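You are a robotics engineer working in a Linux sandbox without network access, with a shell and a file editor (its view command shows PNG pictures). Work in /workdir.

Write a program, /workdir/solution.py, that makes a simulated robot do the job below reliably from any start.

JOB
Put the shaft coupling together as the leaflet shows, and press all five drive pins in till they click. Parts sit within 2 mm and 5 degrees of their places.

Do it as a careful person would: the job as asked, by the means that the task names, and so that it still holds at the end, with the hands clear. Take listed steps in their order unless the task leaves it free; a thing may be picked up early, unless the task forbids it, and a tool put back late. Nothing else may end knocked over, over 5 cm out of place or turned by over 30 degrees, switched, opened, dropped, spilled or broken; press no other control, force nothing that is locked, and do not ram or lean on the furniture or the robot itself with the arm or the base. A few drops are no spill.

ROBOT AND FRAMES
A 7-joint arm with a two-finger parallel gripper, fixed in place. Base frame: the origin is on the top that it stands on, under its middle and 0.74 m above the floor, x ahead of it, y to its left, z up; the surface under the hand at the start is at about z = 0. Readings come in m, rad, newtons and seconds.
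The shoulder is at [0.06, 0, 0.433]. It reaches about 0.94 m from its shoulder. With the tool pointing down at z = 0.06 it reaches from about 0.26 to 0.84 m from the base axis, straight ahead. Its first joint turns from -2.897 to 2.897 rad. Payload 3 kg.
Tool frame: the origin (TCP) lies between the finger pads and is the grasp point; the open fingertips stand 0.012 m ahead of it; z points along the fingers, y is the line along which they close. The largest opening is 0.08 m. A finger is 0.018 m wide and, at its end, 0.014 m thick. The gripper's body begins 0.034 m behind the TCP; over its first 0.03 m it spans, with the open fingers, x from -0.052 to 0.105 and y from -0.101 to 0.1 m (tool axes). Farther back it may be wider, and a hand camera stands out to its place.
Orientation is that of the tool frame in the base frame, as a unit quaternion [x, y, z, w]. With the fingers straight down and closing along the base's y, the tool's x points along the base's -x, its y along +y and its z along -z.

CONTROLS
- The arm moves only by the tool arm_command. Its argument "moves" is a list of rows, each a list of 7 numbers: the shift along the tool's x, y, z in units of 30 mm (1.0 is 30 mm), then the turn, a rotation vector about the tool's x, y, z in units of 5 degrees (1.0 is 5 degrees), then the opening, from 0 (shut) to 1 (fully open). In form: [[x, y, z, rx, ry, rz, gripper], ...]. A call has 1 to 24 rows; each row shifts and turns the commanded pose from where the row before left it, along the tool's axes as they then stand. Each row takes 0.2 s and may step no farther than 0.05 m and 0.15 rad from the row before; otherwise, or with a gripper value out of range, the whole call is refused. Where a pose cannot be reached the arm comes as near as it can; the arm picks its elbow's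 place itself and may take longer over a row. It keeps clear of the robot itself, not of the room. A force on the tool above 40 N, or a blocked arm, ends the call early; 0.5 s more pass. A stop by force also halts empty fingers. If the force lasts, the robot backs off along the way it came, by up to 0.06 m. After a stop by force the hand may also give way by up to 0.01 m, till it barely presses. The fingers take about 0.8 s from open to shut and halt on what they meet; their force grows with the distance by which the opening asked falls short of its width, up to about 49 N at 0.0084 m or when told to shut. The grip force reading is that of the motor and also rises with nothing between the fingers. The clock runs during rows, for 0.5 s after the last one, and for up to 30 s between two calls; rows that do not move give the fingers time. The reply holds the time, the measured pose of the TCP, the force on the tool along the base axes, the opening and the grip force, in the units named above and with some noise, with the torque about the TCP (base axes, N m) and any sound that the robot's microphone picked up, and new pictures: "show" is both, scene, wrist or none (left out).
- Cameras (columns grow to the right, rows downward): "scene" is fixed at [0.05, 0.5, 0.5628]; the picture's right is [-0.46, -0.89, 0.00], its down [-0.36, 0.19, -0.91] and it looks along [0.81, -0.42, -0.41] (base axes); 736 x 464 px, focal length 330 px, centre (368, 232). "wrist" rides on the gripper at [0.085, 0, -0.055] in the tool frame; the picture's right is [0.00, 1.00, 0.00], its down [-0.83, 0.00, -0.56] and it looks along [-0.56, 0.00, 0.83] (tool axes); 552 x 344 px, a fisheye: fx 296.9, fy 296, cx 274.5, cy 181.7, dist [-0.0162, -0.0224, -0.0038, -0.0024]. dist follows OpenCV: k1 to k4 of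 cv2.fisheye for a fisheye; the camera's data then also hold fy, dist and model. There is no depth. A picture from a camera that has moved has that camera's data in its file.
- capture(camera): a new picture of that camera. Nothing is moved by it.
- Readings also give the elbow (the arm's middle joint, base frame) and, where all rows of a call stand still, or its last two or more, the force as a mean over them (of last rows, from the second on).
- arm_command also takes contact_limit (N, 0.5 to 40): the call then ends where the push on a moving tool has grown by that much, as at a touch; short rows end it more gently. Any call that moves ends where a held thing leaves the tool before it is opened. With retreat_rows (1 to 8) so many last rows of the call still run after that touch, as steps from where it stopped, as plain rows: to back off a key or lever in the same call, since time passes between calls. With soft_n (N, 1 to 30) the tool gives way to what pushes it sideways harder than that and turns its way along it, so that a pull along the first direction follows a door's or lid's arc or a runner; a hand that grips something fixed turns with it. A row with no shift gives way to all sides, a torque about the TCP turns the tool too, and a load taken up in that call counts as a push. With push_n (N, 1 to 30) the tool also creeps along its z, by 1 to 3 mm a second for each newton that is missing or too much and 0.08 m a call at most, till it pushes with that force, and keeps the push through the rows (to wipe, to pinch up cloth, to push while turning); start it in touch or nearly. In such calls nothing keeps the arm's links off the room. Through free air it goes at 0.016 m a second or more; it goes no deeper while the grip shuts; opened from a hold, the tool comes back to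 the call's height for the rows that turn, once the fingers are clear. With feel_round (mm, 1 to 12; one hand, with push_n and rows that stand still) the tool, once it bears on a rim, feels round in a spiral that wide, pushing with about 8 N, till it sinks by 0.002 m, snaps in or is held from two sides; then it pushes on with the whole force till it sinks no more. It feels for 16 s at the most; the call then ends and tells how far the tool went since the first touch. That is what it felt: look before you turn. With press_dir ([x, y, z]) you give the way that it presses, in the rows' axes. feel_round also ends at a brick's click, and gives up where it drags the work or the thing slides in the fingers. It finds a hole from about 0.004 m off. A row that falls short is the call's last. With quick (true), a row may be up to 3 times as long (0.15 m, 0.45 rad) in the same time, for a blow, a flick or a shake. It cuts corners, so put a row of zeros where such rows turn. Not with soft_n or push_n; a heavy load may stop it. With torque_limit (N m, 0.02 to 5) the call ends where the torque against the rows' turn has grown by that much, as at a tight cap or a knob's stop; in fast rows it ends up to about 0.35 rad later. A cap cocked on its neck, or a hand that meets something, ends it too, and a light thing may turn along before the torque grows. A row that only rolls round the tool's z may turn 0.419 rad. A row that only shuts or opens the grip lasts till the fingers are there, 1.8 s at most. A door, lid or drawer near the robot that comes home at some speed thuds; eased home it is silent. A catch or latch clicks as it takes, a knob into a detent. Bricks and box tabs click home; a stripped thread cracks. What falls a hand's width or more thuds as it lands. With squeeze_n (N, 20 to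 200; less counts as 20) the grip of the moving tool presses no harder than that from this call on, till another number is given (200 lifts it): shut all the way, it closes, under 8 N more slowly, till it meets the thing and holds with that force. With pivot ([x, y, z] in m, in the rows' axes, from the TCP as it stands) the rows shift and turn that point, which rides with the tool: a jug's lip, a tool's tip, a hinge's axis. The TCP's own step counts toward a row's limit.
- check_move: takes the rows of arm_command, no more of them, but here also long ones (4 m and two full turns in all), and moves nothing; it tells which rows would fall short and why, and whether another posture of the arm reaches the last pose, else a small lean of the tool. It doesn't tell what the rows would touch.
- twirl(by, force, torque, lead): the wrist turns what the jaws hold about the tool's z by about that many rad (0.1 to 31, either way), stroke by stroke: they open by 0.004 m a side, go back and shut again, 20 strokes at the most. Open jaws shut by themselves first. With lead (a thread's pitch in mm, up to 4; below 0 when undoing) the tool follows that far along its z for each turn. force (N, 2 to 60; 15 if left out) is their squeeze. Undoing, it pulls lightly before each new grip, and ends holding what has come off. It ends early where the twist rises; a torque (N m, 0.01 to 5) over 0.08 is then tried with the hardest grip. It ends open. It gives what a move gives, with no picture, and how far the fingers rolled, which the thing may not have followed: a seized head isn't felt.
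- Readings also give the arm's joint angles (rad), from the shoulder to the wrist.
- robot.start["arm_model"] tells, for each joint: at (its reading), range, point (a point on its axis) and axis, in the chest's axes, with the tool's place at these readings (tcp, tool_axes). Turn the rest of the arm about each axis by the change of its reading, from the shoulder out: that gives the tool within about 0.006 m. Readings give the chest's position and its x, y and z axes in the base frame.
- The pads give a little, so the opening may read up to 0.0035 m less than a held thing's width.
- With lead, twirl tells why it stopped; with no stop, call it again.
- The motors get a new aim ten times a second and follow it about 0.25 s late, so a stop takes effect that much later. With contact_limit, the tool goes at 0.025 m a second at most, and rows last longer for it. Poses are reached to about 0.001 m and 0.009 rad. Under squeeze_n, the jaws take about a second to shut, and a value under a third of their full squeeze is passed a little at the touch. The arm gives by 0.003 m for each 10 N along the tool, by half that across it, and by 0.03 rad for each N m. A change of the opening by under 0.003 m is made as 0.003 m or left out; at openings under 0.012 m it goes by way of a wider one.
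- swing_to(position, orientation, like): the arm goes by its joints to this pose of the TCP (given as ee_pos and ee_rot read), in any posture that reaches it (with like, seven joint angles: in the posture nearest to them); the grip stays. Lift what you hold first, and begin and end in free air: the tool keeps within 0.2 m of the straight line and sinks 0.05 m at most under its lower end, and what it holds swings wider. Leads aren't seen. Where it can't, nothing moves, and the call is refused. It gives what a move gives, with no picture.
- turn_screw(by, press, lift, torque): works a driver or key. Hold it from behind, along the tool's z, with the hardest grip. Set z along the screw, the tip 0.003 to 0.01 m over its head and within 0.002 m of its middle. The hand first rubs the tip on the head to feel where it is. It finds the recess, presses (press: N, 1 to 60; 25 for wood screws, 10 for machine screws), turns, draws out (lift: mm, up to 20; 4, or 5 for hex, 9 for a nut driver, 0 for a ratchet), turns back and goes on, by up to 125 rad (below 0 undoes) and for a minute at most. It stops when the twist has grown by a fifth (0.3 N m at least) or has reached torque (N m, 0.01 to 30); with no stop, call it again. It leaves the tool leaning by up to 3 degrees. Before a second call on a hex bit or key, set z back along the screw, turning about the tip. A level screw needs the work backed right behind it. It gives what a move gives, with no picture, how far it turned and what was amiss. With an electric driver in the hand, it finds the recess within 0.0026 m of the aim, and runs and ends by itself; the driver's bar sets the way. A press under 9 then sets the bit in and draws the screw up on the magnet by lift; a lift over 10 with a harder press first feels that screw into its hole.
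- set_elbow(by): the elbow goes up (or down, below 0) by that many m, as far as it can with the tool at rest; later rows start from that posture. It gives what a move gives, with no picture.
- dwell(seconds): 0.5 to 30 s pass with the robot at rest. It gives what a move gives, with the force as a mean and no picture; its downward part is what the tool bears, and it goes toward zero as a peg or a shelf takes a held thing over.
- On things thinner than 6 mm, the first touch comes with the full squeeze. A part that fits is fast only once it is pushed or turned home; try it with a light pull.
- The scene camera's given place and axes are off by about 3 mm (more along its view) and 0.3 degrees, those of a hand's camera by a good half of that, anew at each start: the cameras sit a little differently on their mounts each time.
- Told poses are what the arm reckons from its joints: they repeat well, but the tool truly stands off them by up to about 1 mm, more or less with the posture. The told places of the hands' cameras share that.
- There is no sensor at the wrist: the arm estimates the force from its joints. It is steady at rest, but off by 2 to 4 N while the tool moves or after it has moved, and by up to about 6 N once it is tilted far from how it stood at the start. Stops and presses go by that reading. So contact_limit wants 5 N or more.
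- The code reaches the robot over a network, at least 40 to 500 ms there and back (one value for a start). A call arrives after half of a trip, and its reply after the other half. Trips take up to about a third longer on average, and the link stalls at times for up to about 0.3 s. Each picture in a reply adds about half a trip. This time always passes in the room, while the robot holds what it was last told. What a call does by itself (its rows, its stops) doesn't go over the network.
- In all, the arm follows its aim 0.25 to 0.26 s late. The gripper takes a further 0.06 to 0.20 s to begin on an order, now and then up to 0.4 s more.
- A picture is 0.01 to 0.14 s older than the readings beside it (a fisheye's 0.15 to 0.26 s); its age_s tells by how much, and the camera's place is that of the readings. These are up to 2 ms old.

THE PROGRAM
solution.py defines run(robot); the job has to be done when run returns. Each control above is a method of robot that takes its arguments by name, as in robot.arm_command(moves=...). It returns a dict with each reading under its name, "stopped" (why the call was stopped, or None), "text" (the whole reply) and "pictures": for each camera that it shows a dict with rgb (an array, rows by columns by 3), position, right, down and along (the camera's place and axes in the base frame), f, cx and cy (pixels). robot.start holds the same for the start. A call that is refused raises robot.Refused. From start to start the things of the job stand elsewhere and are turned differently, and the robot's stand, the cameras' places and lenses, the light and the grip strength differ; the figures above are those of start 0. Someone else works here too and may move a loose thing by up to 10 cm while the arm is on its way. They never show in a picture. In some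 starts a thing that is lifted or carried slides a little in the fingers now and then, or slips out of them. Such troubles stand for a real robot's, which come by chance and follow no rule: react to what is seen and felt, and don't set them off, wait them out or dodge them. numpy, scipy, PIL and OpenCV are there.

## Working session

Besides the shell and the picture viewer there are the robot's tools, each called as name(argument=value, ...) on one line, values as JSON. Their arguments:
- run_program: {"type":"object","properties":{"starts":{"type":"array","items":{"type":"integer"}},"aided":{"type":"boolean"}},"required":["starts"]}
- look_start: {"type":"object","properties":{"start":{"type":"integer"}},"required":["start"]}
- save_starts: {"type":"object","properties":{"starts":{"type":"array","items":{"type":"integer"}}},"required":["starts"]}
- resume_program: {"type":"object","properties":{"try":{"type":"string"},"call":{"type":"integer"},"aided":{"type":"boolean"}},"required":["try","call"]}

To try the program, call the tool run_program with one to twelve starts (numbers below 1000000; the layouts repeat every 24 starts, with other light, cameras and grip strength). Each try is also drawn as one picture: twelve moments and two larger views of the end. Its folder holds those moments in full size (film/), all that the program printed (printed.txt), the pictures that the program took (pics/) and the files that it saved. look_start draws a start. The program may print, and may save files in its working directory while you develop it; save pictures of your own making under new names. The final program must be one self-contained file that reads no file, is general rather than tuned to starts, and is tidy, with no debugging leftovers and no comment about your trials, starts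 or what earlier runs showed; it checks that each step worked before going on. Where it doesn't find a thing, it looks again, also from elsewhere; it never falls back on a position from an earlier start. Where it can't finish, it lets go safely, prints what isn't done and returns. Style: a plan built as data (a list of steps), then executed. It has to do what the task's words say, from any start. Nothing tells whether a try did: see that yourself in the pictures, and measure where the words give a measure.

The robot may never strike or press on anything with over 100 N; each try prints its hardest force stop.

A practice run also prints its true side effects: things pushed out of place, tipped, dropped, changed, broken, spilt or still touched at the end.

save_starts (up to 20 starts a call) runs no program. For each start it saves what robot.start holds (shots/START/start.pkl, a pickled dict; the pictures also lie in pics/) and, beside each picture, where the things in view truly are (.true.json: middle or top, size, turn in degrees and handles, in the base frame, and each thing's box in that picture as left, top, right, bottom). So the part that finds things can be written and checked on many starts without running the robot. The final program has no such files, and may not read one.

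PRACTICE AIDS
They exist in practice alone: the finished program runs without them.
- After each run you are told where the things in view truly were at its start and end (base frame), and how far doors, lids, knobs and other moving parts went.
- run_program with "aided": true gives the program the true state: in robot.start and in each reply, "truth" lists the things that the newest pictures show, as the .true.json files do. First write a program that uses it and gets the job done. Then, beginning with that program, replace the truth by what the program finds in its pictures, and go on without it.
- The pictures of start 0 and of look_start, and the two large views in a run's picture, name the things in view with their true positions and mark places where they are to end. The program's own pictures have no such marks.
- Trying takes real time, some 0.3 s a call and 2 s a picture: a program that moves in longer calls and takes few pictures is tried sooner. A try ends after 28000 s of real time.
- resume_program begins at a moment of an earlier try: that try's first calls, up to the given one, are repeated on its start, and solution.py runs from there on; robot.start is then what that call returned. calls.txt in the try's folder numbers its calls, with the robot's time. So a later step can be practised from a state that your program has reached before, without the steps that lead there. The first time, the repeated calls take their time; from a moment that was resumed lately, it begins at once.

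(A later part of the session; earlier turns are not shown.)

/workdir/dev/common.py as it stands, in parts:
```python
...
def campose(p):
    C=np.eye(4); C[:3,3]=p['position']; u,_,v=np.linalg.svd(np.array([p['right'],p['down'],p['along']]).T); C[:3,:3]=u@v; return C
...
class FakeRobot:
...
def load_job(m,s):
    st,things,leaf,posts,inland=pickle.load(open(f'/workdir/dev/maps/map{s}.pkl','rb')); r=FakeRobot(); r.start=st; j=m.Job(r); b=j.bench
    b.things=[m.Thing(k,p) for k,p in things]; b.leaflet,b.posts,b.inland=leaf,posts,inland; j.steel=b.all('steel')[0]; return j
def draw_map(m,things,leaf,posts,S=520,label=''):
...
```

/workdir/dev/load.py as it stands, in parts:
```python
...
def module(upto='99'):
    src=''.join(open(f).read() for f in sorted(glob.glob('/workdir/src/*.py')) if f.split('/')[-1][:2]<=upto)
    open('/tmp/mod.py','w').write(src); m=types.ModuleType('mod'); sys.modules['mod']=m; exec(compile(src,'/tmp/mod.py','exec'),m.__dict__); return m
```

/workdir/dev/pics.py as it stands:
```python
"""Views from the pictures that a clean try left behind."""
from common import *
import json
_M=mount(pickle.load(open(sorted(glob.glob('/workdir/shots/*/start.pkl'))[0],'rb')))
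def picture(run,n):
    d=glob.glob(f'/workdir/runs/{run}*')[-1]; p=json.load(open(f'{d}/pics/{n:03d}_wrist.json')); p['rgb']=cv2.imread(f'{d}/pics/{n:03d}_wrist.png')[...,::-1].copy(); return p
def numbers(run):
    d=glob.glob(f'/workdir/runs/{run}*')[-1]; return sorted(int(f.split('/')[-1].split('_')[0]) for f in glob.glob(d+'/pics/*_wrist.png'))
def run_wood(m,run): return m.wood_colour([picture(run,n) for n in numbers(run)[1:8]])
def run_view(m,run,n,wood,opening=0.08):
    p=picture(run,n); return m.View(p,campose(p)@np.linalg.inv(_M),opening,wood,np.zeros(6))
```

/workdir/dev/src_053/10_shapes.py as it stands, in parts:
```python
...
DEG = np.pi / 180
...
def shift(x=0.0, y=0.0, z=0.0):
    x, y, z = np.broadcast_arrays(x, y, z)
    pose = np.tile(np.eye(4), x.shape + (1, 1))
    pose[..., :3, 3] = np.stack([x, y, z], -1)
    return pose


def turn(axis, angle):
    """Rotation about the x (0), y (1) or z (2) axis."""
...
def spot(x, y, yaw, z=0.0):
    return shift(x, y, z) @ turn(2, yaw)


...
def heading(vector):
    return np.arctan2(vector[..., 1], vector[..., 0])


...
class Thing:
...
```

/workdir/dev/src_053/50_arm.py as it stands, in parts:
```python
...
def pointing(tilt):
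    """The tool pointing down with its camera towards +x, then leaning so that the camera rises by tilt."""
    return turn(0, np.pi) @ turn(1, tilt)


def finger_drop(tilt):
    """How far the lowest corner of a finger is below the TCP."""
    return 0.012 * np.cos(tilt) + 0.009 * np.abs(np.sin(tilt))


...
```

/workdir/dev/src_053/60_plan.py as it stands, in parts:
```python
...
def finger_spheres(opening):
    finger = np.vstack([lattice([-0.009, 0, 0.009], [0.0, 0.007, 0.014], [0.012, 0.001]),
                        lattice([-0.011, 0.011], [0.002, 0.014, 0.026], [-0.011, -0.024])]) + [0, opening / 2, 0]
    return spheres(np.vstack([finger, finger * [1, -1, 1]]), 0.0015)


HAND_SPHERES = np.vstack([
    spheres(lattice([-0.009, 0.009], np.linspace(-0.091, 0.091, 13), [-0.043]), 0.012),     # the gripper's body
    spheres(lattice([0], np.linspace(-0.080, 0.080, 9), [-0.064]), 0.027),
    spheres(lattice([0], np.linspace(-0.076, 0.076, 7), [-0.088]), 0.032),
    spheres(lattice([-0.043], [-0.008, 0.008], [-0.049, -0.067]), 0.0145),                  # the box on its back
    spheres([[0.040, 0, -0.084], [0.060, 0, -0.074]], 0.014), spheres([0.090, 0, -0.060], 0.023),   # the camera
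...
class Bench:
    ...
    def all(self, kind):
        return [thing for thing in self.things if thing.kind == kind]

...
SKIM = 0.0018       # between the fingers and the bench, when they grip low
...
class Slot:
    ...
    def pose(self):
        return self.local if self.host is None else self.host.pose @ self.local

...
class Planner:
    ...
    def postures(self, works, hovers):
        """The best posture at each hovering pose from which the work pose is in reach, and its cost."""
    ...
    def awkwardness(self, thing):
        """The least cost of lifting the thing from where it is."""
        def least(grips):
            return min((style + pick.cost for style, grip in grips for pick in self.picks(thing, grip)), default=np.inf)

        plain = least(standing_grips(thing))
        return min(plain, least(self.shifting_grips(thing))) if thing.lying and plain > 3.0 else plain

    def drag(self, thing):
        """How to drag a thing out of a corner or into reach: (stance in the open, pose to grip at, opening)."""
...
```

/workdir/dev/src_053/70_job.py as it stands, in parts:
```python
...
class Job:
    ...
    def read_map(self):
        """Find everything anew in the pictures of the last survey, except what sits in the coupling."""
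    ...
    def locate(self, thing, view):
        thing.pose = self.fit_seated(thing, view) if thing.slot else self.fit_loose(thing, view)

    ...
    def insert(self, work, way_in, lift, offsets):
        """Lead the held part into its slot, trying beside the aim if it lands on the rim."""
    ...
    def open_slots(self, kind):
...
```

View /tmp/m155.png

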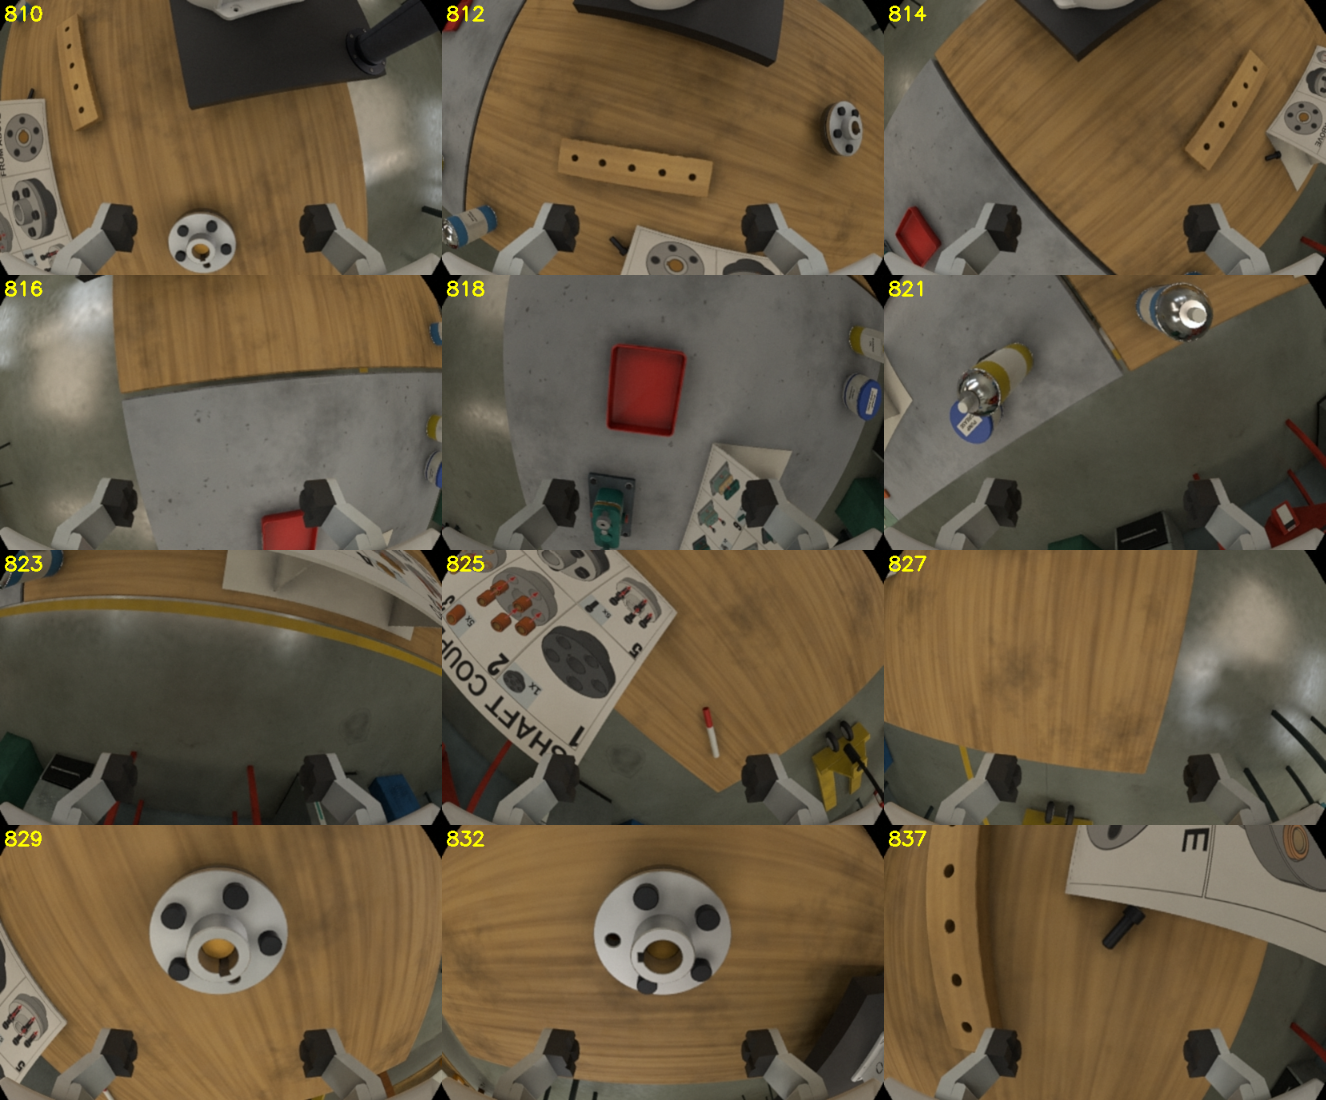

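```bash
cd /workdir; cat dev/load.py; cat src/40_find.py
```

```text
import glob, pickle, json, sys, time, types
def module(upto='99'):
    src=''.join(open(f).read() for f in sorted(glob.glob('/workdir/src/*.py')) if f.split('/')[-1][:2]<=upto)
    open('/tmp/mod.py','w').write(src); m=types.ModuleType('mod'); sys.modules['mod']=m; exec(compile(src,'/tmp/mod.py','exec'),m.__dict__); return m


# ---------------------------------------------------------------------------------------------
# Finding things: colour patterns, tried wherever their colour shows in pictures from high up
# ---------------------------------------------------------------------------------------------

@dataclass
class Pattern:
    kind: str
    colour: str             # class of the points inside
    inside: np.ndarray      # in the frame of the thing's spot
    border: str             # class that the points outside have ("+...") or lack ("-...")
    outside: np.ndarray
    yaws: np.ndarray
    spacing: float          # between the places tried
    needs: float            # least score
    rest: np.ndarray = field(default_factory=lambda: np.eye(4))   # the thing's pose on its spot
    tries: int = 5          # how many of the best places are refined

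    @property
    def height(self):
        return self.inside[:, 2].mean()

    def raised(self, level):
        return replace(self, inside=self.inside + level * UP, outside=self.outside + level * UP,
                       rest=shift(z=level) @ self.rest)


def side_view(kind):
    """Points inside and around a lying part."""
    shape, inside, outside = SHAPES[kind], [], []
    for radius, z0, z1, _ in shape.drums:
        heights = np.linspace(z0 + 0.002, z1 - 0.002, max(int((z1 - z0) / 0.004), 1))
        inside.append(lattice([0], np.array([-1, 0, 1]) * (radius - 0.0028), heights))
        outside.append(lattice([0], np.array([-1, 1]) * (radius + 0.0035), heights))
    outside.append(lattice([0], [-0.004, 0, 0.004], [-0.005, shape.length + 0.005]))
    return [apply(laid_down(kind), np.vstack(points)) for points in (inside, outside)]


def round_pattern(kind, colour, inside, outside, needs, spacing=0.004):
    border = "-grey" if colour in ("pale", "dull") else "-" + colour
    return Pattern(kind, colour, np.vstack(inside), border, outside, np.zeros(1), spacing, needs)


def lying_pattern(kind, colour, needs):
    inside, outside = side_view(kind)
    return Pattern(kind, colour, inside, "-" + colour, outside, np.arange(0, 360, 15) * DEG, 0.004, needs,
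                   laid_down(kind))


def leaflet_pattern():
    def on_sheet(ys, heights):
        return np.array([[z * LEAFLET_RUN / LEAFLET_HEIGHT, y, z] for y in ys for z in heights])
    across, edge = np.linspace(-0.2, 0.2, 13), LEAFLET_HALF_WIDTH
    inside = [on_sheet(across, [0.004, 0.01]), on_sheet([-edge + 0.005, edge - 0.005], np.linspace(0.01, 0.12, 8))]
    outside = [lattice([-0.004, -0.012], across, [0]), on_sheet([-edge - 0.006, edge + 0.006], np.linspace(0, 0.06, 8))]
    return Pattern("leaflet", "pale", np.vstack(inside), "+wood", np.vstack(outside), None, 0.012, 0.5)


PATTERNS = {
    "leaflet": leaflet_pattern(),
    "steel": round_pattern("steel", "dull", [ring(0.053, STEEL_TOP, 20), ring(0.025, STEEL_TOP, 10)],
                           ring(0.063, 0.040, 20), 0.5, 0.007),
    "alloy": round_pattern("alloy", "pale", [ring(0.052, FLANGE, 20), ring(0.030, FLANGE, 10)],
                           ring(0.061, 0.008, 20), 0.5, 0.007),
    "block": Pattern("block", "bore", np.vstack([ring(0.003, BLOCK_TOP, 4, centre=c) for c in BLOCK_HOLES]), "+wood",
                     np.vstack([ring(0.012, BLOCK_TOP, 6, centre=c) for c in BLOCK_HOLES]),
                     np.arange(0, 180, 3) * DEG, 0.004, 0.55, tries=30),
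    "plug": round_pattern("plug", "brass", [ring(0.017, 0.021, 12), ring(0.007, 0.036, 6)], ring(0.028, 0.02, 12), 0.6),
    "bush": round_pattern("bush", "orange", [ring(0.0085, 0.018, 12)], ring(0.018, 0.011, 12), 0.5, 0.003),
    "pin": lying_pattern("pin", "black", 0.5),
    "upended pin": Pattern("pin", "black", np.vstack([ring(0.003, z, 4) for z in np.linspace(0.004, 0.036, 5)]),
                           "-black", ring(0.016, 0.020, 12), np.zeros(1), 0.003, 0.5, UPENDED_PIN),
    "lying plug": lying_pattern("plug", "brass", 0.6),
    "lying bush": lying_pattern("bush", "orange", 0.5),
}
FALLEN_HALF = Pattern("alloy", "pale", np.vstack([ring(0.052, FLANGE, 24), ring(0.0185, HUB_TOP, 8)]), "-pale",
                      np.vstack([ring(0.061, 0.008, 24), ring(0.008, HUB_TOP, 8)]), np.zeros(1), 0.012, 0.5)
FALLEN_RESTS = np.array([   # of the alloy half: on the bench, the block or the coupling, or leaning on them
    spot(0, 0, yaw * DEG, height) @ turn(1, tilt * DEG)
    for height, tilt in [(0.0, 0), (0.026, 0), (0.06, 0), (0.013, 13), (0.026, 27), (0.055, 27), (0.04, 45)]
    for yaw in range(0, 360 if tilt else 1, 45)])


def shows_top(thing, view):
    """Whether an upright part's colour shows where its top face would be."""
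    face = apply(thing.pose, ring(0.8 * thing.shape.drums[-1][0], thing.shape.length, 16))
    colour = "dull" if thing.kind == "pin" else PATTERNS[thing.kind].colour     # a pin's head is shiny
    return sample(view.classes[colour], view.project(face)).mean() > 0.6


class Search:
    """Finds things in a set of views; what has been found is blanked out for the later searches."""

    def __init__(self, views):
        self.views, self.masks = views, [view.clear.copy() for view in views]
        self.blank(STAND.skin(), 4)
        self.blank(np.vstack([ring(0.12, z, 12, centre=(0.05, 0.0)) for z in (0.1, 0.25)]), 4)

    def blank(self, points, margin=1):
        for view, mask in zip(self.views, self.masks):
            view.cover(mask, points, margin)

    def scores(self, pattern, poses):
        """How well the pattern fits in each of the poses, near and steep views counting most."""
        if len(poses) > 4000:
            return np.concatenate([self.scores(pattern, half) for half in np.array_split(poses, 2)])
        points = apply(poses, np.vstack([pattern.inside, pattern.outside]))
        count = len(pattern.inside)
        match, weight = np.zeros(points.shape[:2]), np.zeros(points.shape[:2])
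        for view, mask in zip(self.views, self.masks):
            steep = view.eye[2] / np.hypot(view.eye[2], np.linalg.norm(poses[:, :2, 3] - view.eye[:2], axis=1))
            near = steep > 0.55
            if near.any():
                pixels = view.project(points[near])
                seen = sample(mask, pixels) * steep[near, None] ** 6
                border = sample(view.classes[pattern.border[1:]], pixels[:, count:])
                match[near] += seen * np.hstack([sample(view.classes[pattern.colour], pixels[:, :count]),
                                                 border if pattern.border[0] == "+" else 1 - border])
                weight[near] += seen
        known = np.minimum(weight / 0.03, 1)
        agree = known * match / np.maximum(weight, 1e-9)
        inside, outside = [(agree[:, part].sum(1) + unseen * (1 - known[:, part]).sum(1)) / known[:, part].shape[1]
                           for part, unseen in ((slice(0, count), 0.3), (slice(count, None), 0.6))]
        return inside + outside - 1

    def seeds(self, pattern):
        """Places (x, y, yaw) worth trying."""
        found = []
        for view, mask in zip(self.views, self.masks):
            likely = (view.classes[pattern.colour] > 0.5) & (mask > 0)
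            if pattern.yaws is None:
                likely &= cv2.dilate(view.classes["wood"], np.ones((5, 5))) > 0.5
            pixels = view.pixels[likely]
            places = view.on_plane(pixels, 0.0 if pattern.yaws is None else pattern.height)
            yaws = np.zeros(len(pixels))
            if pattern.yaws is None:    # an edge towards the wood: it faces the way that the wood lies
                wood = cv2.GaussianBlur(view.classes["wood"], (0, 0), 5)
                slope = np.stack(np.gradient(wood)[::-1], -1)[likely]
                slope /= np.linalg.norm(slope, axis=1, keepdims=True) + 1e-9
                yaws = heading(view.on_plane(pixels + slope[:, ::-1] * [1, -1], 0.0) - places) + np.pi / 2
                yaws += np.pi * (np.cos(yaws - heading(view.on_plane(pixels - slope, 0.0) - places)) < 0)
            near = np.linalg.norm(places[:, :2] - view.eye[:2], axis=1) < 1.3 * view.eye[2]
            found.append(np.column_stack([places[:, :2], yaws])[near])
        found = np.vstack(found)
        if pattern.kind in ("steel", "alloy", "bush", "plug") and len(found):    # their middles are hollow
            radius = np.linalg.norm(pattern.inside[:, :2], axis=1).min()
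            found = np.vstack([found[::3] + offset for offset in ring(radius, 0, 4)] + [found])
        found = found[np.unique(np.round(found[:, :2] / pattern.spacing), axis=0, return_index=True)[1]]
        if pattern.yaws is None:
            return found
        return (found[:, None] + lattice([0], [0], pattern.yaws)).reshape(-1, 3)

    def climb(self, pattern, place):
        size = np.linalg.norm(pattern.inside[:, :2], axis=1).max()
        turning = pattern.yaws is None or len(pattern.yaws) > 1
        steps = lattice([0, -1, 1], [0, -1, 1], [0, -1 / size, 1 / size] if turning else [0])
        for stride in pattern.spacing * np.array([1, 1, 0.5, 0.5, 0.5, 0.25, 0.25, 0.12, 0.12]):
            scores = self.scores(pattern, spot(*(place + steps * stride).T))
            place = place + steps[scores.argmax()] * stride
        return scores.max(), place

    def find(self, pattern, most, allowed=lambda places: np.ones(len(places), bool)):
        """The poses of up to so many finds, the best first."""
        if most <= 0:
            return []
        seeds = self.seeds(pattern)
        seeds = seeds[allowed(seeds[:, :2])]
        finds = []
        while len(seeds) and len(finds) < most:
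            scores = self.scores(pattern, spot(*seeds.T))
            order = np.argsort(-scores)[:(scores > pattern.needs - 0.35).sum()][:4000]
            if not len(order):
                break
            seeds = seeds[order]
            score, place = max((self.climb(pattern, seed) for seed in seeds[:pattern.tries]), key=lambda pair: pair[0])
            if score < pattern.needs:
                break
            pose = spot(*place) @ pattern.rest
            skin = LEAFLET_SKIN if pattern.kind == "leaflet" else SHAPES[pattern.kind].skin()
            self.blank(apply(pose, skin), 3 if pattern.kind == "bush" else 1)   # a bush's fringe could pass for another
            finds.append(pose)
            seeds = seeds[np.linalg.norm(seeds[:, :2] - place[:2], axis=1) > 0.011]
        return finds

    def seen_as_wood(self, points):
        """For each point: whether a view sees wood behind it, and whether any view sees it at all."""
        wood, seen = np.zeros(points.shape[:-1], bool), np.zeros(points.shape[:-1], bool)
        for view, mask in zip(self.views, self.masks):
            pixels = view.project(points)
            steep = np.linalg.norm(points[..., :2] - view.eye[:2], axis=-1) < 1.7 * (view.eye[2] - points[..., 2])
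            here = steep & (sample(mask, pixels) > 0.99)
            wood |= here & (sample(view.classes["wood"], pixels) > 0.5)
            seen |= here
        return wood, seen


def find_fallen_half(search, allowed):
    """Like Search.find, for the alloy half when it may lie on other things or lean on them."""
    def climb(pose):
        x, y, z, roll, pitch = np.array(list(product([0, -1, 1], repeat=5))).T
        for stride in np.array([8, 8, 6, 4, 4, 3, 2, 2, 1, 1]) * 0.001:
            poses = (pose @ shift(stride * x, stride * y, stride * z)
                     @ turn(0, 18 * stride * roll) @ turn(1, 18 * stride * pitch))
            sunk = np.maximum(-apply(poses, SHAPES["alloy"].skin())[..., 2].min(1), 0)
            scores = search.scores(FALLEN_HALF, poses) - 10 * sunk
            pose = poses[scores.argmax()]
        return scores.max(), pose

    places = search.seeds(FALLEN_HALF)
    places = places[allowed(places[:, :2])]
    if not len(places):
        return []
    guesses = (spot(*places.T)[:, None] @ FALLEN_RESTS).reshape(-1, 4, 4)
    likeliest = guesses[np.argsort(-search.scores(FALLEN_HALF, guesses))[:8]]
    score, pose = max(map(climb, likeliest), key=lambda find: find[0])
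    return [pose] if score > FALLEN_HALF.needs else []


def find_under_flange(kind, views, steel, known):
    """The pose of a part beside the steel half's hub, whose colour shows past the known things; None if none does."""
    search, shape = Search(views), SHAPES[kind]
    for thing in known:
        for part in [Shape(drums=[drum]) for drum in thing.shape.drums] or [thing.shape]:
            search.blank(apply(thing.pose, part.skin(40)), 2)
    evidence = [mask * (3 * view.classes[PATTERNS[kind].colour] - 2) for view, mask in zip(views, search.masks)]
    body = np.vstack([ring(0.75 * radius, z, 6) for radius, z0, z1, _ in shape.drums
                      for z in np.linspace(z0 + 0.002, z1 - 0.002, int((z1 - z0) / 0.01) + 1)])

    def best(places, rest):
        points = apply(spot(*places.T) @ rest, body)
        scores = sum(sample(image, view.project(points)).mean(1) for view, image in zip(views, evidence))
        scores[distance_to(steel.shape, apply(inverse(steel.pose), points)).min(1) < 0] = -np.inf
        return scores.max(), places[scores.argmax()]

    places = np.vstack([ring(radius, 0, 72, centre=steel.pose[:2, 3]) for radius in np.arange(0.037, 0.068, 0.004)])
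    finds = []
    for rest, yaws in [(laid_down(kind), 24)] + [(np.eye(4), 1)] * (kind == "bush"):
        for yaw in np.arange(yaws) * 15 * DEG:
            score, place = best(places + yaw * UP, rest)
            for stride in (0.002, 0.001, 0.001):
                score, place = best(place + stride * lattice([0, -1, 1], [0, -1, 1], [0, -50, 50]), rest)
            finds.append((score, spot(*place) @ rest))
    score, pose = max(finds, key=lambda find: find[0])
    return pose if score > 0.1 else None


CELL, MAP_REACH = 0.005, 1.15
FLOOR_GRID = lattice(*[np.arange(-MAP_REACH, MAP_REACH, CELL)] * 2, [0]).reshape(round(2 * MAP_REACH / CELL), -1, 3)


def map_lookup(grid, places):
    index = np.clip(np.round((places + MAP_REACH) / CELL).astype(int), 0, len(grid) - 1)
    return grid[index[..., 0], index[..., 1]]


def bench_map(search):
    """For each cell of the map, how far it lies inside the bench's edge."""
    wood = cv2.morphologyEx(search.seen_as_wood(FLOOR_GRID)[0].astype(np.uint8), cv2.MORPH_OPEN, np.ones((9, 9)))
    contours = cv2.findContours(wood, cv2.RETR_EXTERNAL, cv2.CHAIN_APPROX_SIMPLE)[0]
    if not contours:
        raise Setback("no bench top in sight")
    bench = np.zeros_like(wood)
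    cv2.fillConvexPoly(bench, cv2.convexHull(max(contours, key=cv2.contourArea)), 1)
    return cv2.distanceTransform(bench, cv2.DIST_L2, 5) * CELL


def clutter(search, inland):
    """Whatever else stands on the bench, as posts (x, y, height): each ends where wood shows behind it."""
    wood, seen = search.seen_as_wood(FLOOR_GRID)
    covered = cv2.morphologyEx((seen & ~wood & (inland > 0.015)).astype(np.uint8), cv2.MORPH_OPEN, np.ones((2, 2)))
    cells = FLOOR_GRID[covered > 0]
    if not len(cells):
        return np.zeros((0, 3))
    levels = np.arange(0.015, 0.26, 0.015)
    free = search.seen_as_wood(cells[:, None] + lattice([0], [0], levels))[0]
    cells[:, 2] = np.where(free.any(1), levels[free.argmax(1)], levels[-1])
    cells = cells[np.argsort(-cells[:, 2])]
    return cells[np.unique(np.round(cells[:, :2] / 0.02), axis=0, return_index=True)[1]]
```

```bash
cd /workdir; ls shots | tr '\n' ' '; echo; ls dev; cat dev/mc_pin.py; sed -n 100,243p src/10_shapes.py
```

```text
0 1 10 101 11 112 12 13 138 14 15 16 17 18 19 2 20 21 22 23 3 4 5 6 7 8 9 96 98 
base.py
cam.py
cold.py
cold138.py
common.py
debug.py
drop_alloy.py
faults.py
faults2.py
kin.py
last_pin.py
load.py
maps
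mc_pin.py
misturn.py
mk_maps.py
peek_probe.py
pics.py
probe_low.py
probe_swing.py
resume.py
solution_030.py
solution_037.py
solution_047.py
solution_049.py
solution_053.py
solution_24of24.py
src_023
src_025
src_027
src_030
src_037
src_046
src_047
src_049
src_053
summ.py
t_find.py
t_fit.py
t_grip.py
t_plan.py
t_why.py
tr.sh
tuck.py
tune.py
x.py
x_press.py
from common import *
m=module('70'); globals().update(m.__dict__)
rng=np.random.default_rng(1); ims=[]; tot=0; fails=[]
for s in range(24,48):
    j=load_job(m,s); b=j.bench; pins=b.all('pin')
    b.things=[t for t in b.things if t.kind in('steel','block')]; al=Thing('alloy',j.steel.pose@shift(z=COLLAR_TOP)); b.things.append(al); bad=[]
    n=0
    while n<25:
        c=pins[rng.integers(5)].middle[:2]+ring(.1*np.sqrt(rng.random()),0,1,rng.random()*7)[0,:2]
        p=Thing('pin',spot(*c,rng.random()*7)@laid_down('pin')); P=apply(p.pose,p.shape.skin())
        d=b.distance(P).min()
        if d<0 or np.hypot(c[0]-.06,c[1])<.2 or distance_to(al.shape,apply(inverse(al.pose),P*[1,1,0]+[0,0,.055])).min()<.01: continue
        n+=1; tot+=1
        if d>.06 and .3<np.hypot(c[0]-.06,c[1])<.7: continue
        b.things.append(p); t0=time.time()
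        ok=j.planner.shifting_grips(p) or any(j.planner.picks(p,g) for _,g in standing_grips(p))
        b.things.pop()
        if not ok: bad.append(p); fails.append((s,p.pose))
    if bad: ims.append(draw_map(m,[(t.kind,t.pose) for t in b.things+bad],b.leaflet,b.posts,S=380,label=str(s)))
print(len(fails),'of',tot); pickle.dump(fails,open('/tmp/fails.pkl','wb')); sheet(ims,4)
    boxes: list = field(default_factory=list)   # (low corner, high corner)
    holes: list = field(default_factory=list)   # mouths: (x, y, z, radius, +1 facing up or -1 down)
    sink: float = 0.0                           # how far below its mouth a hole's edge shows
    slope: float = 0.0                          # of the axis, when the part lies on the bench
    lying_z: float = 0.0                        # height of the origin then

    @property
    def length(self):
        return self.drums[-1][2] if self.drums else self.boxes[0][1][2]

    def skin(self, count=16):
        """Points that span the shape."""
        rings = [ring(r, z, count) for r, z0, z1, _ in self.drums for z in (z0, z1)]
        return np.vstack(rings + [lattice(*np.linspace(low, high, 5).T) for low, high in self.boxes])


BOLT_CIRCLE = ring(0.040, 0.0, 5)[:, :2]
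BLOCK_HOLES = np.stack([np.arange(-2, 3) * 0.052, np.zeros(5)], -1)
STEEL_TOP, POCKET_FLOOR, COLLAR_TOP, SPIGOT, BLOCK_TOP = 0.046, 0.030, 0.050, 0.018, 0.026
FLANGE, HUB_TOP = 0.012, 0.0382     # of the alloy half
LEAFLET_HALF_WIDTH, LEAFLET_HEIGHT, LEAFLET_RUN, LEAFLET_DEPTH = 0.21, 0.265, 0.150, 0.193

SHAPES = {
    "steel": Shape(drums=[(0.030, 0.0, 0.0265, (0.0, 0.0)), (0.056, 0.0265, STEEL_TOP, (0.0003, 0.0003))], sink=0.0008,
                   holes=[(0, 0, STEEL_TOP, 0.0142, 1)] + [(x, y, STEEL_TOP, 0.01145, 1) for x, y in BOLT_CIRCLE]),
    "alloy": Shape(drums=[(0.056, 0.0, FLANGE, (0.0007, 0.0007)), (0.0231, FLANGE, HUB_TOP, (0.0, 0.0007))],
                   holes=[(0, 0, HUB_TOP, 0.0141, 1)] + [(x, y, FLANGE, 0.0062, 1) for x, y in BOLT_CIRCLE],
                   sink=0.0004),
    "plug": Shape(drums=[(0.014, 0.0, 0.018, (0.0013, 0.0)), (0.0208, 0.018, 0.022, (0.0003, 0.0003)),
                         (0.014, 0.022, 0.040, (0.0, 0.0013))], slope=0.38, lying_z=0.0125),
    "bush": Shape(drums=[(0.0109, 0.0, 0.0201, (0.0013, 0.0013))], sink=0.0011, lying_z=0.011,
                  holes=[(0, 0, 0.0201, 0.0061, 1), (0, 0, 0.0, 0.0061, -1)]),
    "pin": Shape(drums=[(0.0058, 0.0, 0.032, (0.0016, 0.0)), (0.0087, 0.032, 0.043, (0.0004, 0.0007))],
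                 slope=0.098, lying_z=0.0057),
    "block": Shape(boxes=[((-0.136, -0.032, 0.0), (0.136, 0.032, BLOCK_TOP))],
                   holes=[(x, y, BLOCK_TOP, 0.0065, 1) for x, y in BLOCK_HOLES]),
}
UPENDED_PIN = shift(z=SHAPES["pin"].length) @ turn(0, np.pi)
STAND = Shape(boxes=[((-0.19, -0.145, 0.068), (0.152, 0.222, 0.10))])
LEAFLET_SKIN = np.array([[x, y * LEAFLET_HALF_WIDTH, z] for y in np.linspace(-1, 1, 9) for x, z in
                         [(0, 0), (LEAFLET_RUN / 2, LEAFLET_HEIGHT / 2), (LEAFLET_RUN, LEAFLET_HEIGHT),
                          (LEAFLET_DEPTH, 0)]])


def laid_down(kind):
    """Pose of a lying part in the frame of its spot: its middle over the origin, its top end towards +x."""
    shape = SHAPES[kind]
    return shift(-shape.length / 2 * np.cos(shape.slope), 0, shape.lying_z) @ turn(1, np.pi / 2 - shape.slope)


@dataclass(eq=False)
class Thing:
    kind: str
    pose: np.ndarray
    slot: "Slot" = None     # what it sits in; None if it is loose
    done: bool = False
    floor: float = 0.0      # height of what it has fallen on

    @property
    def host(self):
        return self.slot.host if self.slot else None

    @property
    def shape(self):
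        return SHAPES[self.kind]

    @property
    def middle(self):
        return self.pose[:3, 3] + self.pose[:3, 2] * self.shape.length / 2

    @property
    def lying(self):
        return self.kind != "alloy" and abs(self.pose[2, 2]) < 0.7

    @property
    def leaning(self):
        return self.lying and abs(self.pose[2, 2] - np.sin(self.shape.slope)) > 0.1

    @property
    def on_its_head(self):
        return self.pose[2, 2] <= -0.7

    @property
    def yaw(self):
        return heading(self.pose[:3, 2 if self.lying else 0])

    def rests(self):
        """Poses in which it may have come to rest about here; it may lean into a hole, a pin also on a neighbour."""
        here, rise = shift(*self.middle[:2], self.floor), -0.012 if self.floor else 0.020
        yaws = np.arange(0, {"bush": 180, "alloy": 0}.get(self.kind, 360), 20) * DEG
        leans = np.array([0, -25, 25] if self.floor or self.kind == "pin" else [0]) * DEG
        lying = [here @ spot(0, 0, yaw, rise * abs(lean)) @ turn(1, lean) @ laid_down(self.kind)
                 for yaw, lean in product(yaws, leans)]
        return lying + [here @ (UPENDED_PIN if self.kind == "pin" else turn(2, self.yaw))]


def shadowed(shape, eye, points, grow):
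    """Which points the shape hides from the eye (all in the shape's frame)."""
    rays = points - eye
    rays = np.where(np.abs(rays) < 1e-9, 1e-9, rays)
    hidden = np.zeros(len(points), bool)
    for radius, z0, z1, chamfers in shape.drums:
        slim = grow - (max(chamfers) if grow < 0 else 0)
        a, b = (rays[:, :2] ** 2).sum(1), rays[:, :2] @ eye[:2]
        root = b * b - a * (eye[:2] @ eye[:2] - (radius + slim) ** 2)
        span = np.sqrt(np.maximum(root, 0))
        ends = np.sort(np.stack([z0 - grow - eye[2], z1 + grow - eye[2]])[:, None] / rays[:, 2], 0)
        enter, leave = np.maximum((-b - span) / a, ends[0]), np.minimum((-b + span) / a, ends[1])
        hidden |= (root > 0) & (np.maximum(enter, 0) < np.minimum(leave, 1))
    for low, high in shape.boxes:
        ends = np.sort(np.stack([np.array(low) - grow - eye, np.array(high) + grow - eye])[:, None] / rays, 0)
        hidden |= np.maximum(ends[0].max(1), 0) < np.minimum(ends[1].min(1), 1)
    return hidden


def outline(shape, eye):
    """Points and tangents of the silhouette and the holes' mouths, seen from the eye (shape's frame)."""
    points, tangents = [], []

    def add_rim(radius, z, centre, wanted):
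        count = int(np.clip(radius * 4000, 28, 120))
        rim, outward = ring(radius, z, count, centre=centre), ring(1.0, 0.0, count)
        keep = wanted(((eye - rim) * outward).sum(1), eye[2] - z)
        points.append(rim[keep])
        tangents.append(np.cross(UP, outward[keep]))

    for radius, z0, z1, chamfers in shape.drums:
        for z, sign, chamfer in ((z0, -1, chamfers[0]), (z1, 1, chamfers[1])):
            if chamfer:
                add_rim(radius - chamfer, z, (0, 0), lambda out, up: sign * up * (out + sign * up) < 0)
                add_rim(radius, z - sign * chamfer, (0, 0), lambda out, up: out * (out + sign * up) < 0)
        distance = np.hypot(*eye[:2])
        if distance > radius * 1.3:
            heights = np.arange(z0 + 0.002, z1 - 0.0015, 0.0015)
            for angle in heading(eye) + np.array([-1, 1]) * np.arccos(radius / distance):
                points.append(lattice([radius * np.cos(angle)], [radius * np.sin(angle)], heights).reshape(-1, 3))
                tangents.append(np.tile(UP, (len(heights), 1)))
    outer = sum(map(len, points))
    for x, y, z, radius, facing in shape.holes:
        add_rim(radius, z, (x, y), lambda out, up: np.full(len(out), facing * up > 0.012))
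    points, tangents = np.vstack(points), np.vstack(tangents)
    seen = ~shadowed(shape, eye, points, -0.0002)
    points[outer:, 2] -= np.copysign(shape.sink, eye[2])
    return points[seen], tangents[seen]
```

save_starts(starts=[155])

```text
shots/155: start.pkl, pics/000_scene.true.json, pics/000_wrist.true.json
```

```bash
cd /workdir; export OMP_NUM_THREADS=1; cat shots/155/pics/000_scene.true.json | head -c 1500; echo; cat > /tmp/r155.py <<'EOF'
import sys; sys.path.insert(0,'/workdir/dev')
from pics import *
import pics
m=module('70'); globals().update(m.__dict__)
run='053_start155'; N=numbers(run); print(N[-40:])
st=pickle.load(open('/workdir/shots/155/start.pkl','rb')); r=FakeRobot(); r.start=st; j=m.Job(r)
sel=[n for n in N if 800<=n<=827]
j.shots=[(picture(run,n),campose(picture(run,n))@np.linalg.inv(pics._M),0.08) for n in sel]
j.wood=run_wood(m,run)
b=j.bench; j.steel=Thing('steel', spot(.179,.431,89*DEG)); b.things=[j.steel]
for kind in ('bush','plug','alloy','pin'):
    for sl in j.open_slots(kind)[:4 if kind=='pin' else 9]:
        b.things.append(Thing(kind, shift(z=-.0215*(kind=='pin'))@sl.pose, sl, True))
j.read_map()
print([(t.kind,t.middle*1000,t.yaw/DEG) for t in b.things if not t.slot]); print(b.leaflet[:3,3]*1000, heading(b.leaflet[:3,0])/DEG); print(b.posts*1000)
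pin=[t for t in b.all('pin') if not t.slot][0]
v=run_view(m,run,837,j.wood); j.locate(pin,v); print(pin.middle*1000,pin.yaw/DEG)
pickle.dump((st,[(t.kind,t.pose) for t in b.things],b.leaflet,b.posts,b.inland),open('/workdir/dev/maps/map155.pkl','wb'))
print('awk',j.planner.awkwardness(pin))
try: print(j.planner.drag(pin))
except Setback as e: print(e)
cv2.imwrite('/tmp/a.png',draw_map(m,[(t.kind,t.pose) for t in b.things],b.leaflet,b.posts,S=800))
EOF
python /tmp/r155.py
```

```text
{"time_s": 0.0, "things": [{"name": "steel coupling half", "centre": [0.179, 0.431, 0.023], "size": [0.112, 0.112, 0.046], "yaw": 89.0, "tilt": 0, "foot_top_z": [0.0, 0.046], "box": [361, 314, 403, 359]}, {"name": "centring plug", "centre": [0.316, 0.288, 0.02], "size": [0.042, 0.042, 0.04], "yaw": -56.0, "tilt": 0, "foot_top_z": [0.0, 0.04], "box": [302, 355, 319, 373]}, {"name": "alloy coupling half", "centre": [0.232, 0.115, 0.019], "size": [0.112, 0.112, 0.038], "yaw": 38.0, "tilt": 0, "foot_top_z": [0.0, 0.038], "box": [259, 293, 297, 330]}, {"name": "buffer bush", "centre": [0.31, 0.459, 0.01], "size": [0.022, 0.022, 0.02], "yaw": -143.0, "tilt": 0, "foot_top_z": [0.0, 0.02], "box": [367, 388, 376, 400]}, {"name": "buffer bush", "centre": [0.365, 0.374, 0.01], "size": [0.022, 0.022, 0.02], "yaw": -75.0, "tilt": 0, "foot_top_z": [0.0, 0.02], "box": [325, 395, 335, 408]}, {"name": "buffer bush", "centre": [0.295, 0.61, 0.01], "size": [0.022, 0.022, 0.02], "yaw": -106.0, "tilt": 0, "foot_top_z": [0.0, 0.02], "box": [428, 414, 439, 426]}, {"name": "buffer bush", "centre": [0.4, 0.27, 0.01], "size": [0.022, 0.022, 0.02], "yaw": 174.0, "tilt": 0, "foot_top_z": [0.0, 0.02], "box": [280, 390, 291, 402]}, {"name": "buffer bush", "centre": [0.185, 0.653, 0.01], "size": [0.022, 0.022, 0.02], "yaw":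 -139.0, "tilt": 0, "foot_top_z": [0.0, 0.02], "box": [457, 373, 468, 385]}, {"name": "drive pin", "centre": [0.419, 0.452, 0.008], "size": [0.018, 0.018, 0.043], "yaw": 150.0, "tilt": 8
[731, 733, 736, 741, 745, 747, 749, 752, 754, 756, 758, 761, 764, 769, 774, 776, 778, 780, 782, 784, 787, 790, 793, 798, 802, 804, 806, 808, 810, 812, 814, 816, 818, 821, 823, 825, 827, 829, 832, 837]
[('steel', array([179., 431.,  23.]), np.float64(89.0)), ('block', array([378.38,  50.78,  13.  ]), np.float64(99.3226271255569)), ('pin', array([532.99,  67.76,   7.8 ]), np.float64(59.99999999999999))]
[480.51 301.97   0.  ] 0.004485554934675696
[[ 570.  695.   45.]
 [ 570.  720.   30.]
 [ 575.  700.   60.]
 [ 590.  730.   60.]
 [ 585.  735.   45.]
 [ 590.  755.   30.]
 [ 610. -270.   30.]
 [ 610. -260.  255.]
 [ 610. -230.  180.]
 [ 610. -225.  180.]
 [ 595.  750.   45.]
 [ 600.  755.   45.]
 [ 610.  785.   45.]
 [ 610.  795.   30.]
 [ 615. -275.  255.]
 [ 615. -265.  255.]
 [ 615. -245.  225.]
 [ 620. -225.  165.]
 [ 615.  790.   30.]
 [ 620.  800.   30.]
 [ 615.  815.   15.]
 [ 640. -270.  255.]
 [ 635. -250.  255.]
 [ 640. -245.  255.]
 [ 635. -225.  165.]
 [ 655. -260.   15.]
 [ 655. -245.   15.]]
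[533.83  70.74   7.67] 60.37492584768466
awk inf
no way to get hold of the pin
```

View /tmp/a.png

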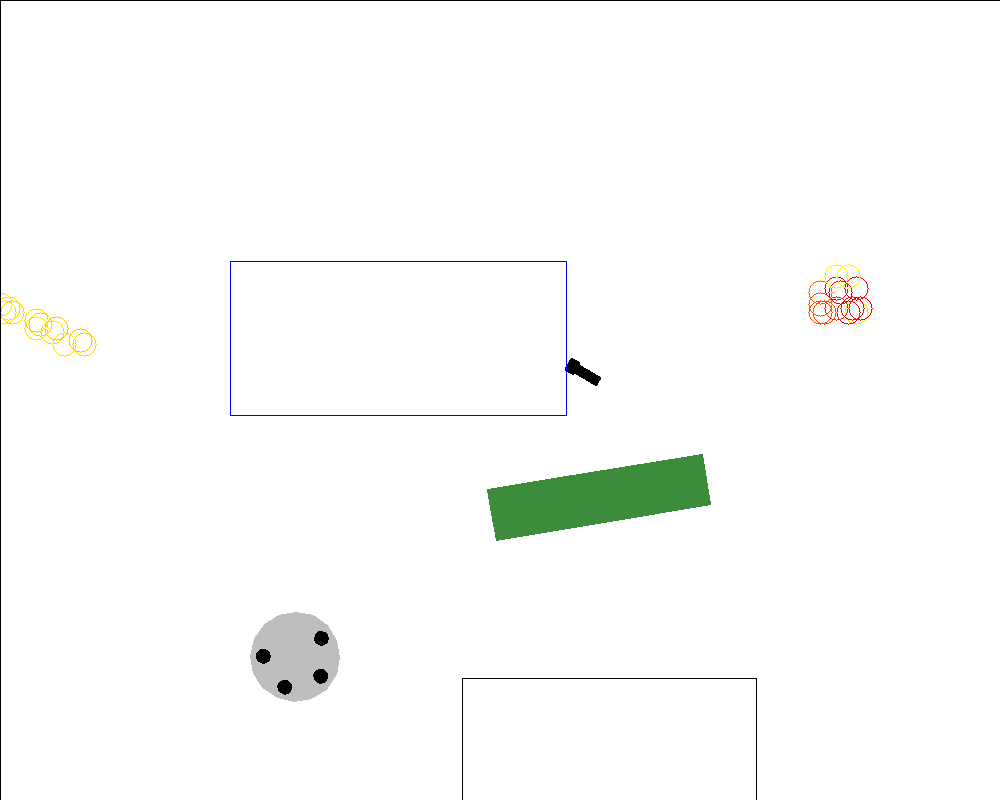

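```bash
cd /workdir; export OMP_NUM_THREADS=1; cat > /tmp/b155.py <<'EOF'
import sys; sys.path.insert(0,'/workdir/dev')
from common import *
m=module('70'); globals().update(m.__dict__)
j=load_job(m,155); b=j.bench; pin=b.things[-1]; print(pin.kind,pin.middle)
res=[]
for station in (0.005,0.010,0.0215):
  at=pin.pose[:3,3]+station*pin.pose[:3,2]
  for tilt in np.array([-30,-22,-15,0,15,30,37,45,48])*DEG:
    for short in (0,.005,.009,.012):
        yaws=np.arange(0,360,5)*DEG
        w=spot(at[0],at[1],yaws)@shift(-short,0,SKIM+finger_drop(tilt))@pointing(abs(tilt)) if tilt>=0 else spot(at[0],at[1],yaws)@shift(-short,0,SKIM+finger_drop(tilt))@turn(2,np.pi)@pointing(tilt)
        room,h=b.room(w,np.vstack([finger_spheres(0.024),HAND_SPHERES]),pin)
        h=b.room(w,HAND_SPHERES,pin)[1]
        k=room.argmax(); cost=j.planner.postures(w[k:k+1],w[k:k+1])[1][0]
        if room[k]>-0.003: print(f'st {station:.3f} tilt {tilt/DEG:.0f} short {short:.3f} best yaw {yaws[k]/DEG:.0f} room {room[k]*1000:.1f} h {h[k]*1000:.1f} post {cost:.1f}  ok yaws',np.round(yaws[room>0]/DEG))
EOF
python /tmp/b155.py
```

```text
pin [0.53 0.07 0.01]
st 0.005 tilt -30 short 0.000 best yaw 85 room 5.5 h 0.7 post 0.5  ok yaws [ 45.  50.  55.  60.  65.  70.  75.  80.  85.  90.  95. 100. 105. 110.]
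st 0.005 tilt -30 short 0.005 best yaw 85 room 10.4 h 0.7 post 0.5  ok yaws [ 50.  55.  60.  65.  70.  75.  80.  85.  90.  95. 100. 105. 110.]
st 0.005 tilt -30 short 0.009 best yaw 85 room 14.4 h 0.7 post 0.5  ok yaws [ 50.  55.  60.  65.  70.  75.  80.  85.  90.  95. 100. 105. 110. 115.]
st 0.005 tilt -30 short 0.012 best yaw 90 room 17.3 h 0.7 post 0.4  ok yaws [ 50.  55.  60.  65.  70.  75.  80.  85.  90.  95. 100. 105. 110. 115.]
st 0.005 tilt -22 short 0.000 best yaw 40 room -2.0 h 15.2 post 1.0  ok yaws []
st 0.005 tilt -22 short 0.005 best yaw 90 room 1.5 h 15.2 post 0.4  ok yaws [ 45.  50.  75.  80.  85.  90.  95. 100.]
st 0.005 tilt -22 short 0.009 best yaw 90 room 5.5 h 15.2 post 0.4  ok yaws [ 45.  50.  55.  60.  65.  70.  75.  80.  85.  90.  95. 100. 105. 110.]
st 0.005 tilt -22 short 0.012 best yaw 90 room 8.5 h 15.2 post 0.4  ok yaws [ 50.  55.  60.  65.  70.  75.  80.  85.  90.  95. 100. 105. 110.]
st 0.005 tilt -15 short 0.005 best yaw 35 room -2.2 h 27.4 post 0.6  ok yaws []
st 0.005 tilt -15 short 0.009 best yaw 35 room 0.1 h 27.4 post 0.6  ok yaws [35.]
st 0.005 tilt -15 short 0.012 best yaw 35 room 1.8 h 27.4 post 0.6  ok yaws [ 30.  35.  40.  45.  80.  85.  90.  95. 100.]
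st 0.005 tilt 15 short 0.000 best yaw 105 room -1.5 h 37.4 post 0.2  ok yaws []
st 0.005 tilt 15 short 0.005 best yaw 105 room -2.6 h 37.4 post 0.2  ok yaws []
st 0.005 tilt 15 short 0.009 best yaw 110 room 0.1 h 37.4 post 0.2  ok yaws [110.]
st 0.005 tilt 15 short 0.012 best yaw 110 room 0.1 h 37.4 post 0.2  ok yaws [110.]
st 0.005 tilt 30 short 0.000 best yaw 110 room 2.3 h 23.1 post 0.7  ok yaws [105. 110.]
st 0.005 tilt 30 short 0.005 best yaw 110 room 3.4 h 23.1 post 0.7  ok yaws [105. 110.]
st 0.005 tilt 30 short 0.009 best yaw 115 room 2.6 h 23.1 post 0.8  ok yaws [110. 115.]
st 0.005 tilt 30 short 0.012 best yaw 115 room 4.0 h 23.1 post 0.7  ok yaws [110. 115.]
st 0.005 tilt 37 short 0.000 best yaw 110 room 3.9 h 15.6 post 0.7  ok yaws [105. 110.]
st 0.005 tilt 37 short 0.005 best yaw 115 room 3.5 h 15.6 post 0.7  ok yaws [105. 110. 115.]
st 0.005 tilt 37 short 0.009 best yaw 115 room 5.2 h 15.6 post 0.6  ok yaws [105. 110. 115.]
st 0.005 tilt 37 short 0.012 best yaw 115 room 5.3 h 15.6 post 0.6  ok yaws [105. 110. 115. 120.]
st 0.005 tilt 45 short 0.000 best yaw 110 room 5.6 h 6.4 post 0.3  ok yaws [ 95. 100. 105. 110. 115.]
st 0.005 tilt 45 short 0.005 best yaw 115 room 8.2 h 6.4 post 0.3  ok yaws [ 30.  35.  40.  45.  50.  70.  75.  80.  85.  90.  95. 100. 105. 110. 115. 120.]
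st 0.005 tilt 45 short 0.009 best yaw 115 room 9.4 h 6.4 post 0.2  ok yaws [ 25.  30.  35.  40.  45.  50.  55.  60.  65.  70.  75.  80.  85.  90.  95. 100. 105. 110. 115. 120.]
st 0.005 tilt 45 short 0.012 best yaw 115 room 10.6 h 6.4 post 0.2  ok yaws [ 25.  30.  35.  40.  45.  50.  55.  60.  65.  70.  75.  80.  85.  90.  95. 100. 105. 110. 115. 120.]
st 0.005 tilt 48 short 0.000 best yaw 110 room 7.5 h 2.9 post 0.2  ok yaws [ 35.  40.  45.  50.  55.  60.  65.  70.  75.  80.  85.  90.  95. 100. 105. 110. 115.]
st 0.005 tilt 48 short 0.005 best yaw 115 room 10.1 h 2.9 post 0.2  ok yaws [ 30.  35.  40.  45.  50.  55.  60.  65.  70.  75.  80.  85.  90.  95. 100. 105. 110. 115. 120.]
st 0.005 tilt 48 short 0.009 best yaw 115 room 12.0 h 2.9 post 0.2  ok yaws [ 25.  30.  35.  40.  45.  50.  55.  60.  65.  70.  75.  80.  85.  90.  95. 100. 105. 110. 115. 120.]
st 0.005 tilt 48 short 0.012 best yaw 115 room 13.5 h 2.9 post 0.2  ok yaws [ 25.  30.  35.  40.  45.  50.  55.  60.  65.  70.  75.  80.  85.  90.  95. 100. 105. 110. 115. 120.]
st 0.010 tilt -30 short 0.000 best yaw 90 room 0.9 h 0.7 post 0.4  ok yaws [80. 85. 90. 95.]
st 0.010 tilt -30 short 0.005 best yaw 90 room 5.9 h 0.7 post 0.4  ok yaws [ 45.  50.  55.  60.  65.  70.  75.  80.  85.  90.  95. 100. 105. 110.]
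st 0.010 tilt -30 short 0.009 best yaw 90 room 9.9 h 0.7 post 0.4  ok yaws [ 50.  55.  60.  65.  70.  75.  80.  85.  90.  95. 100. 105. 110.]
st 0.010 tilt -30 short 0.012 best yaw 90 room 12.9 h 0.7 post 0.4  ok yaws [ 50.  55.  60.  65.  70.  75.  80.  85.  90.  95. 100. 105. 110. 115.]
st 0.010 tilt -22 short 0.005 best yaw 90 room -2.8 h 15.2 post 0.4  ok yaws []
st 0.010 tilt -22 short 0.009 best yaw 90 room 1.2 h 15.2 post 0.4  ok yaws [80. 85. 90. 95.]
st 0.010 tilt -22 short 0.012 best yaw 90 room 4.2 h 15.2 post 0.4  ok yaws [ 45.  50.  55.  60.  65.  70.  75.  80.  85.  90.  95. 100. 105. 110.]
st 0.010 tilt -15 short 0.012 best yaw 35 room -2.5 h 27.4 post 0.6  ok yaws []
st 0.010 tilt 15 short 0.012 best yaw 110 room -2.0 h 37.4 post 0.2  ok yaws []
st 0.010 tilt 30 short 0.000 best yaw 105 room -0.7 h 23.1 post 0.7  ok yaws []
st 0.010 tilt 30 short 0.005 best yaw 110 room 1.3 h 23.1 post 0.8  ok yaws [110.]
st 0.010 tilt 30 short 0.009 best yaw 110 room 0.1 h 23.1 post 0.8  ok yaws [110.]
st 0.010 tilt 30 short 0.012 best yaw 115 room 1.0 h 23.1 post 0.8  ok yaws [115.]
st 0.010 tilt 37 short 0.000 best yaw 110 room 1.7 h 15.6 post 0.8  ok yaws [110.]
st 0.010 tilt 37 short 0.005 best yaw 110 room 0.3 h 15.6 post 0.7  ok yaws [110.]
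st 0.010 tilt 37 short 0.009 best yaw 115 room 1.8 h 15.6 post 0.7  ok yaws [115.]
st 0.010 tilt 37 short 0.012 best yaw 115 room 1.6 h 15.6 post 0.7  ok yaws [115.]
st 0.010 tilt 45 short 0.000 best yaw 110 room 1.7 h 6.4 post 0.4  ok yaws [105. 110.]
st 0.010 tilt 45 short 0.005 best yaw 115 room 3.9 h 6.4 post 0.4  ok yaws [100. 105. 110. 115.]
st 0.010 tilt 45 short 0.009 best yaw 115 room 4.9 h 6.4 post 0.3  ok yaws [ 35.  85.  90.  95. 100. 105. 110. 115.]
st 0.010 tilt 45 short 0.012 best yaw 115 room 6.0 h 6.4 post 0.3  ok yaws [ 35.  40.  45.  50.  55.  60.  65.  70.  75.  80.  85.  90.  95. 100. 105. 110. 115. 120.]
st 0.010 tilt 48 short 0.000 best yaw 110 room 3.2 h 2.9 post 0.2  ok yaws [100. 105. 110. 115.]
st 0.010 tilt 48 short 0.005 best yaw 115 room 5.7 h 2.9 post 0.2  ok yaws [ 40.  45.  50.  55.  60.  65.  70.  75.  80.  85.  90.  95. 100. 105. 110. 115.]
st 0.010 tilt 48 short 0.009 best yaw 115 room 7.3 h 2.9 post 0.2  ok yaws [ 35.  40.  45.  50.  55.  60.  65.  70.  75.  80.  85.  90.  95. 100. 105. 110. 115. 120.]
st 0.010 tilt 48 short 0.012 best yaw 115 room 8.8 h 2.9 post 0.2  ok yaws [ 30.  35.  40.  45.  50.  55.  60.  65.  70.  75.  80.  85.  90.  95. 100. 105. 110. 115. 120.]
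st 0.021 tilt -30 short 0.009 best yaw 90 room 0.0 h 0.7 post 0.4  ok yaws [90.]
st 0.021 tilt -30 short 0.012 best yaw 90 room 3.0 h 0.7 post 0.4  ok yaws [ 70.  75.  80.  85.  90.  95. 100. 105.]
st 0.021 tilt 48 short 0.012 best yaw 115 room -2.1 h 2.9 post 0.3  ok yaws []
```

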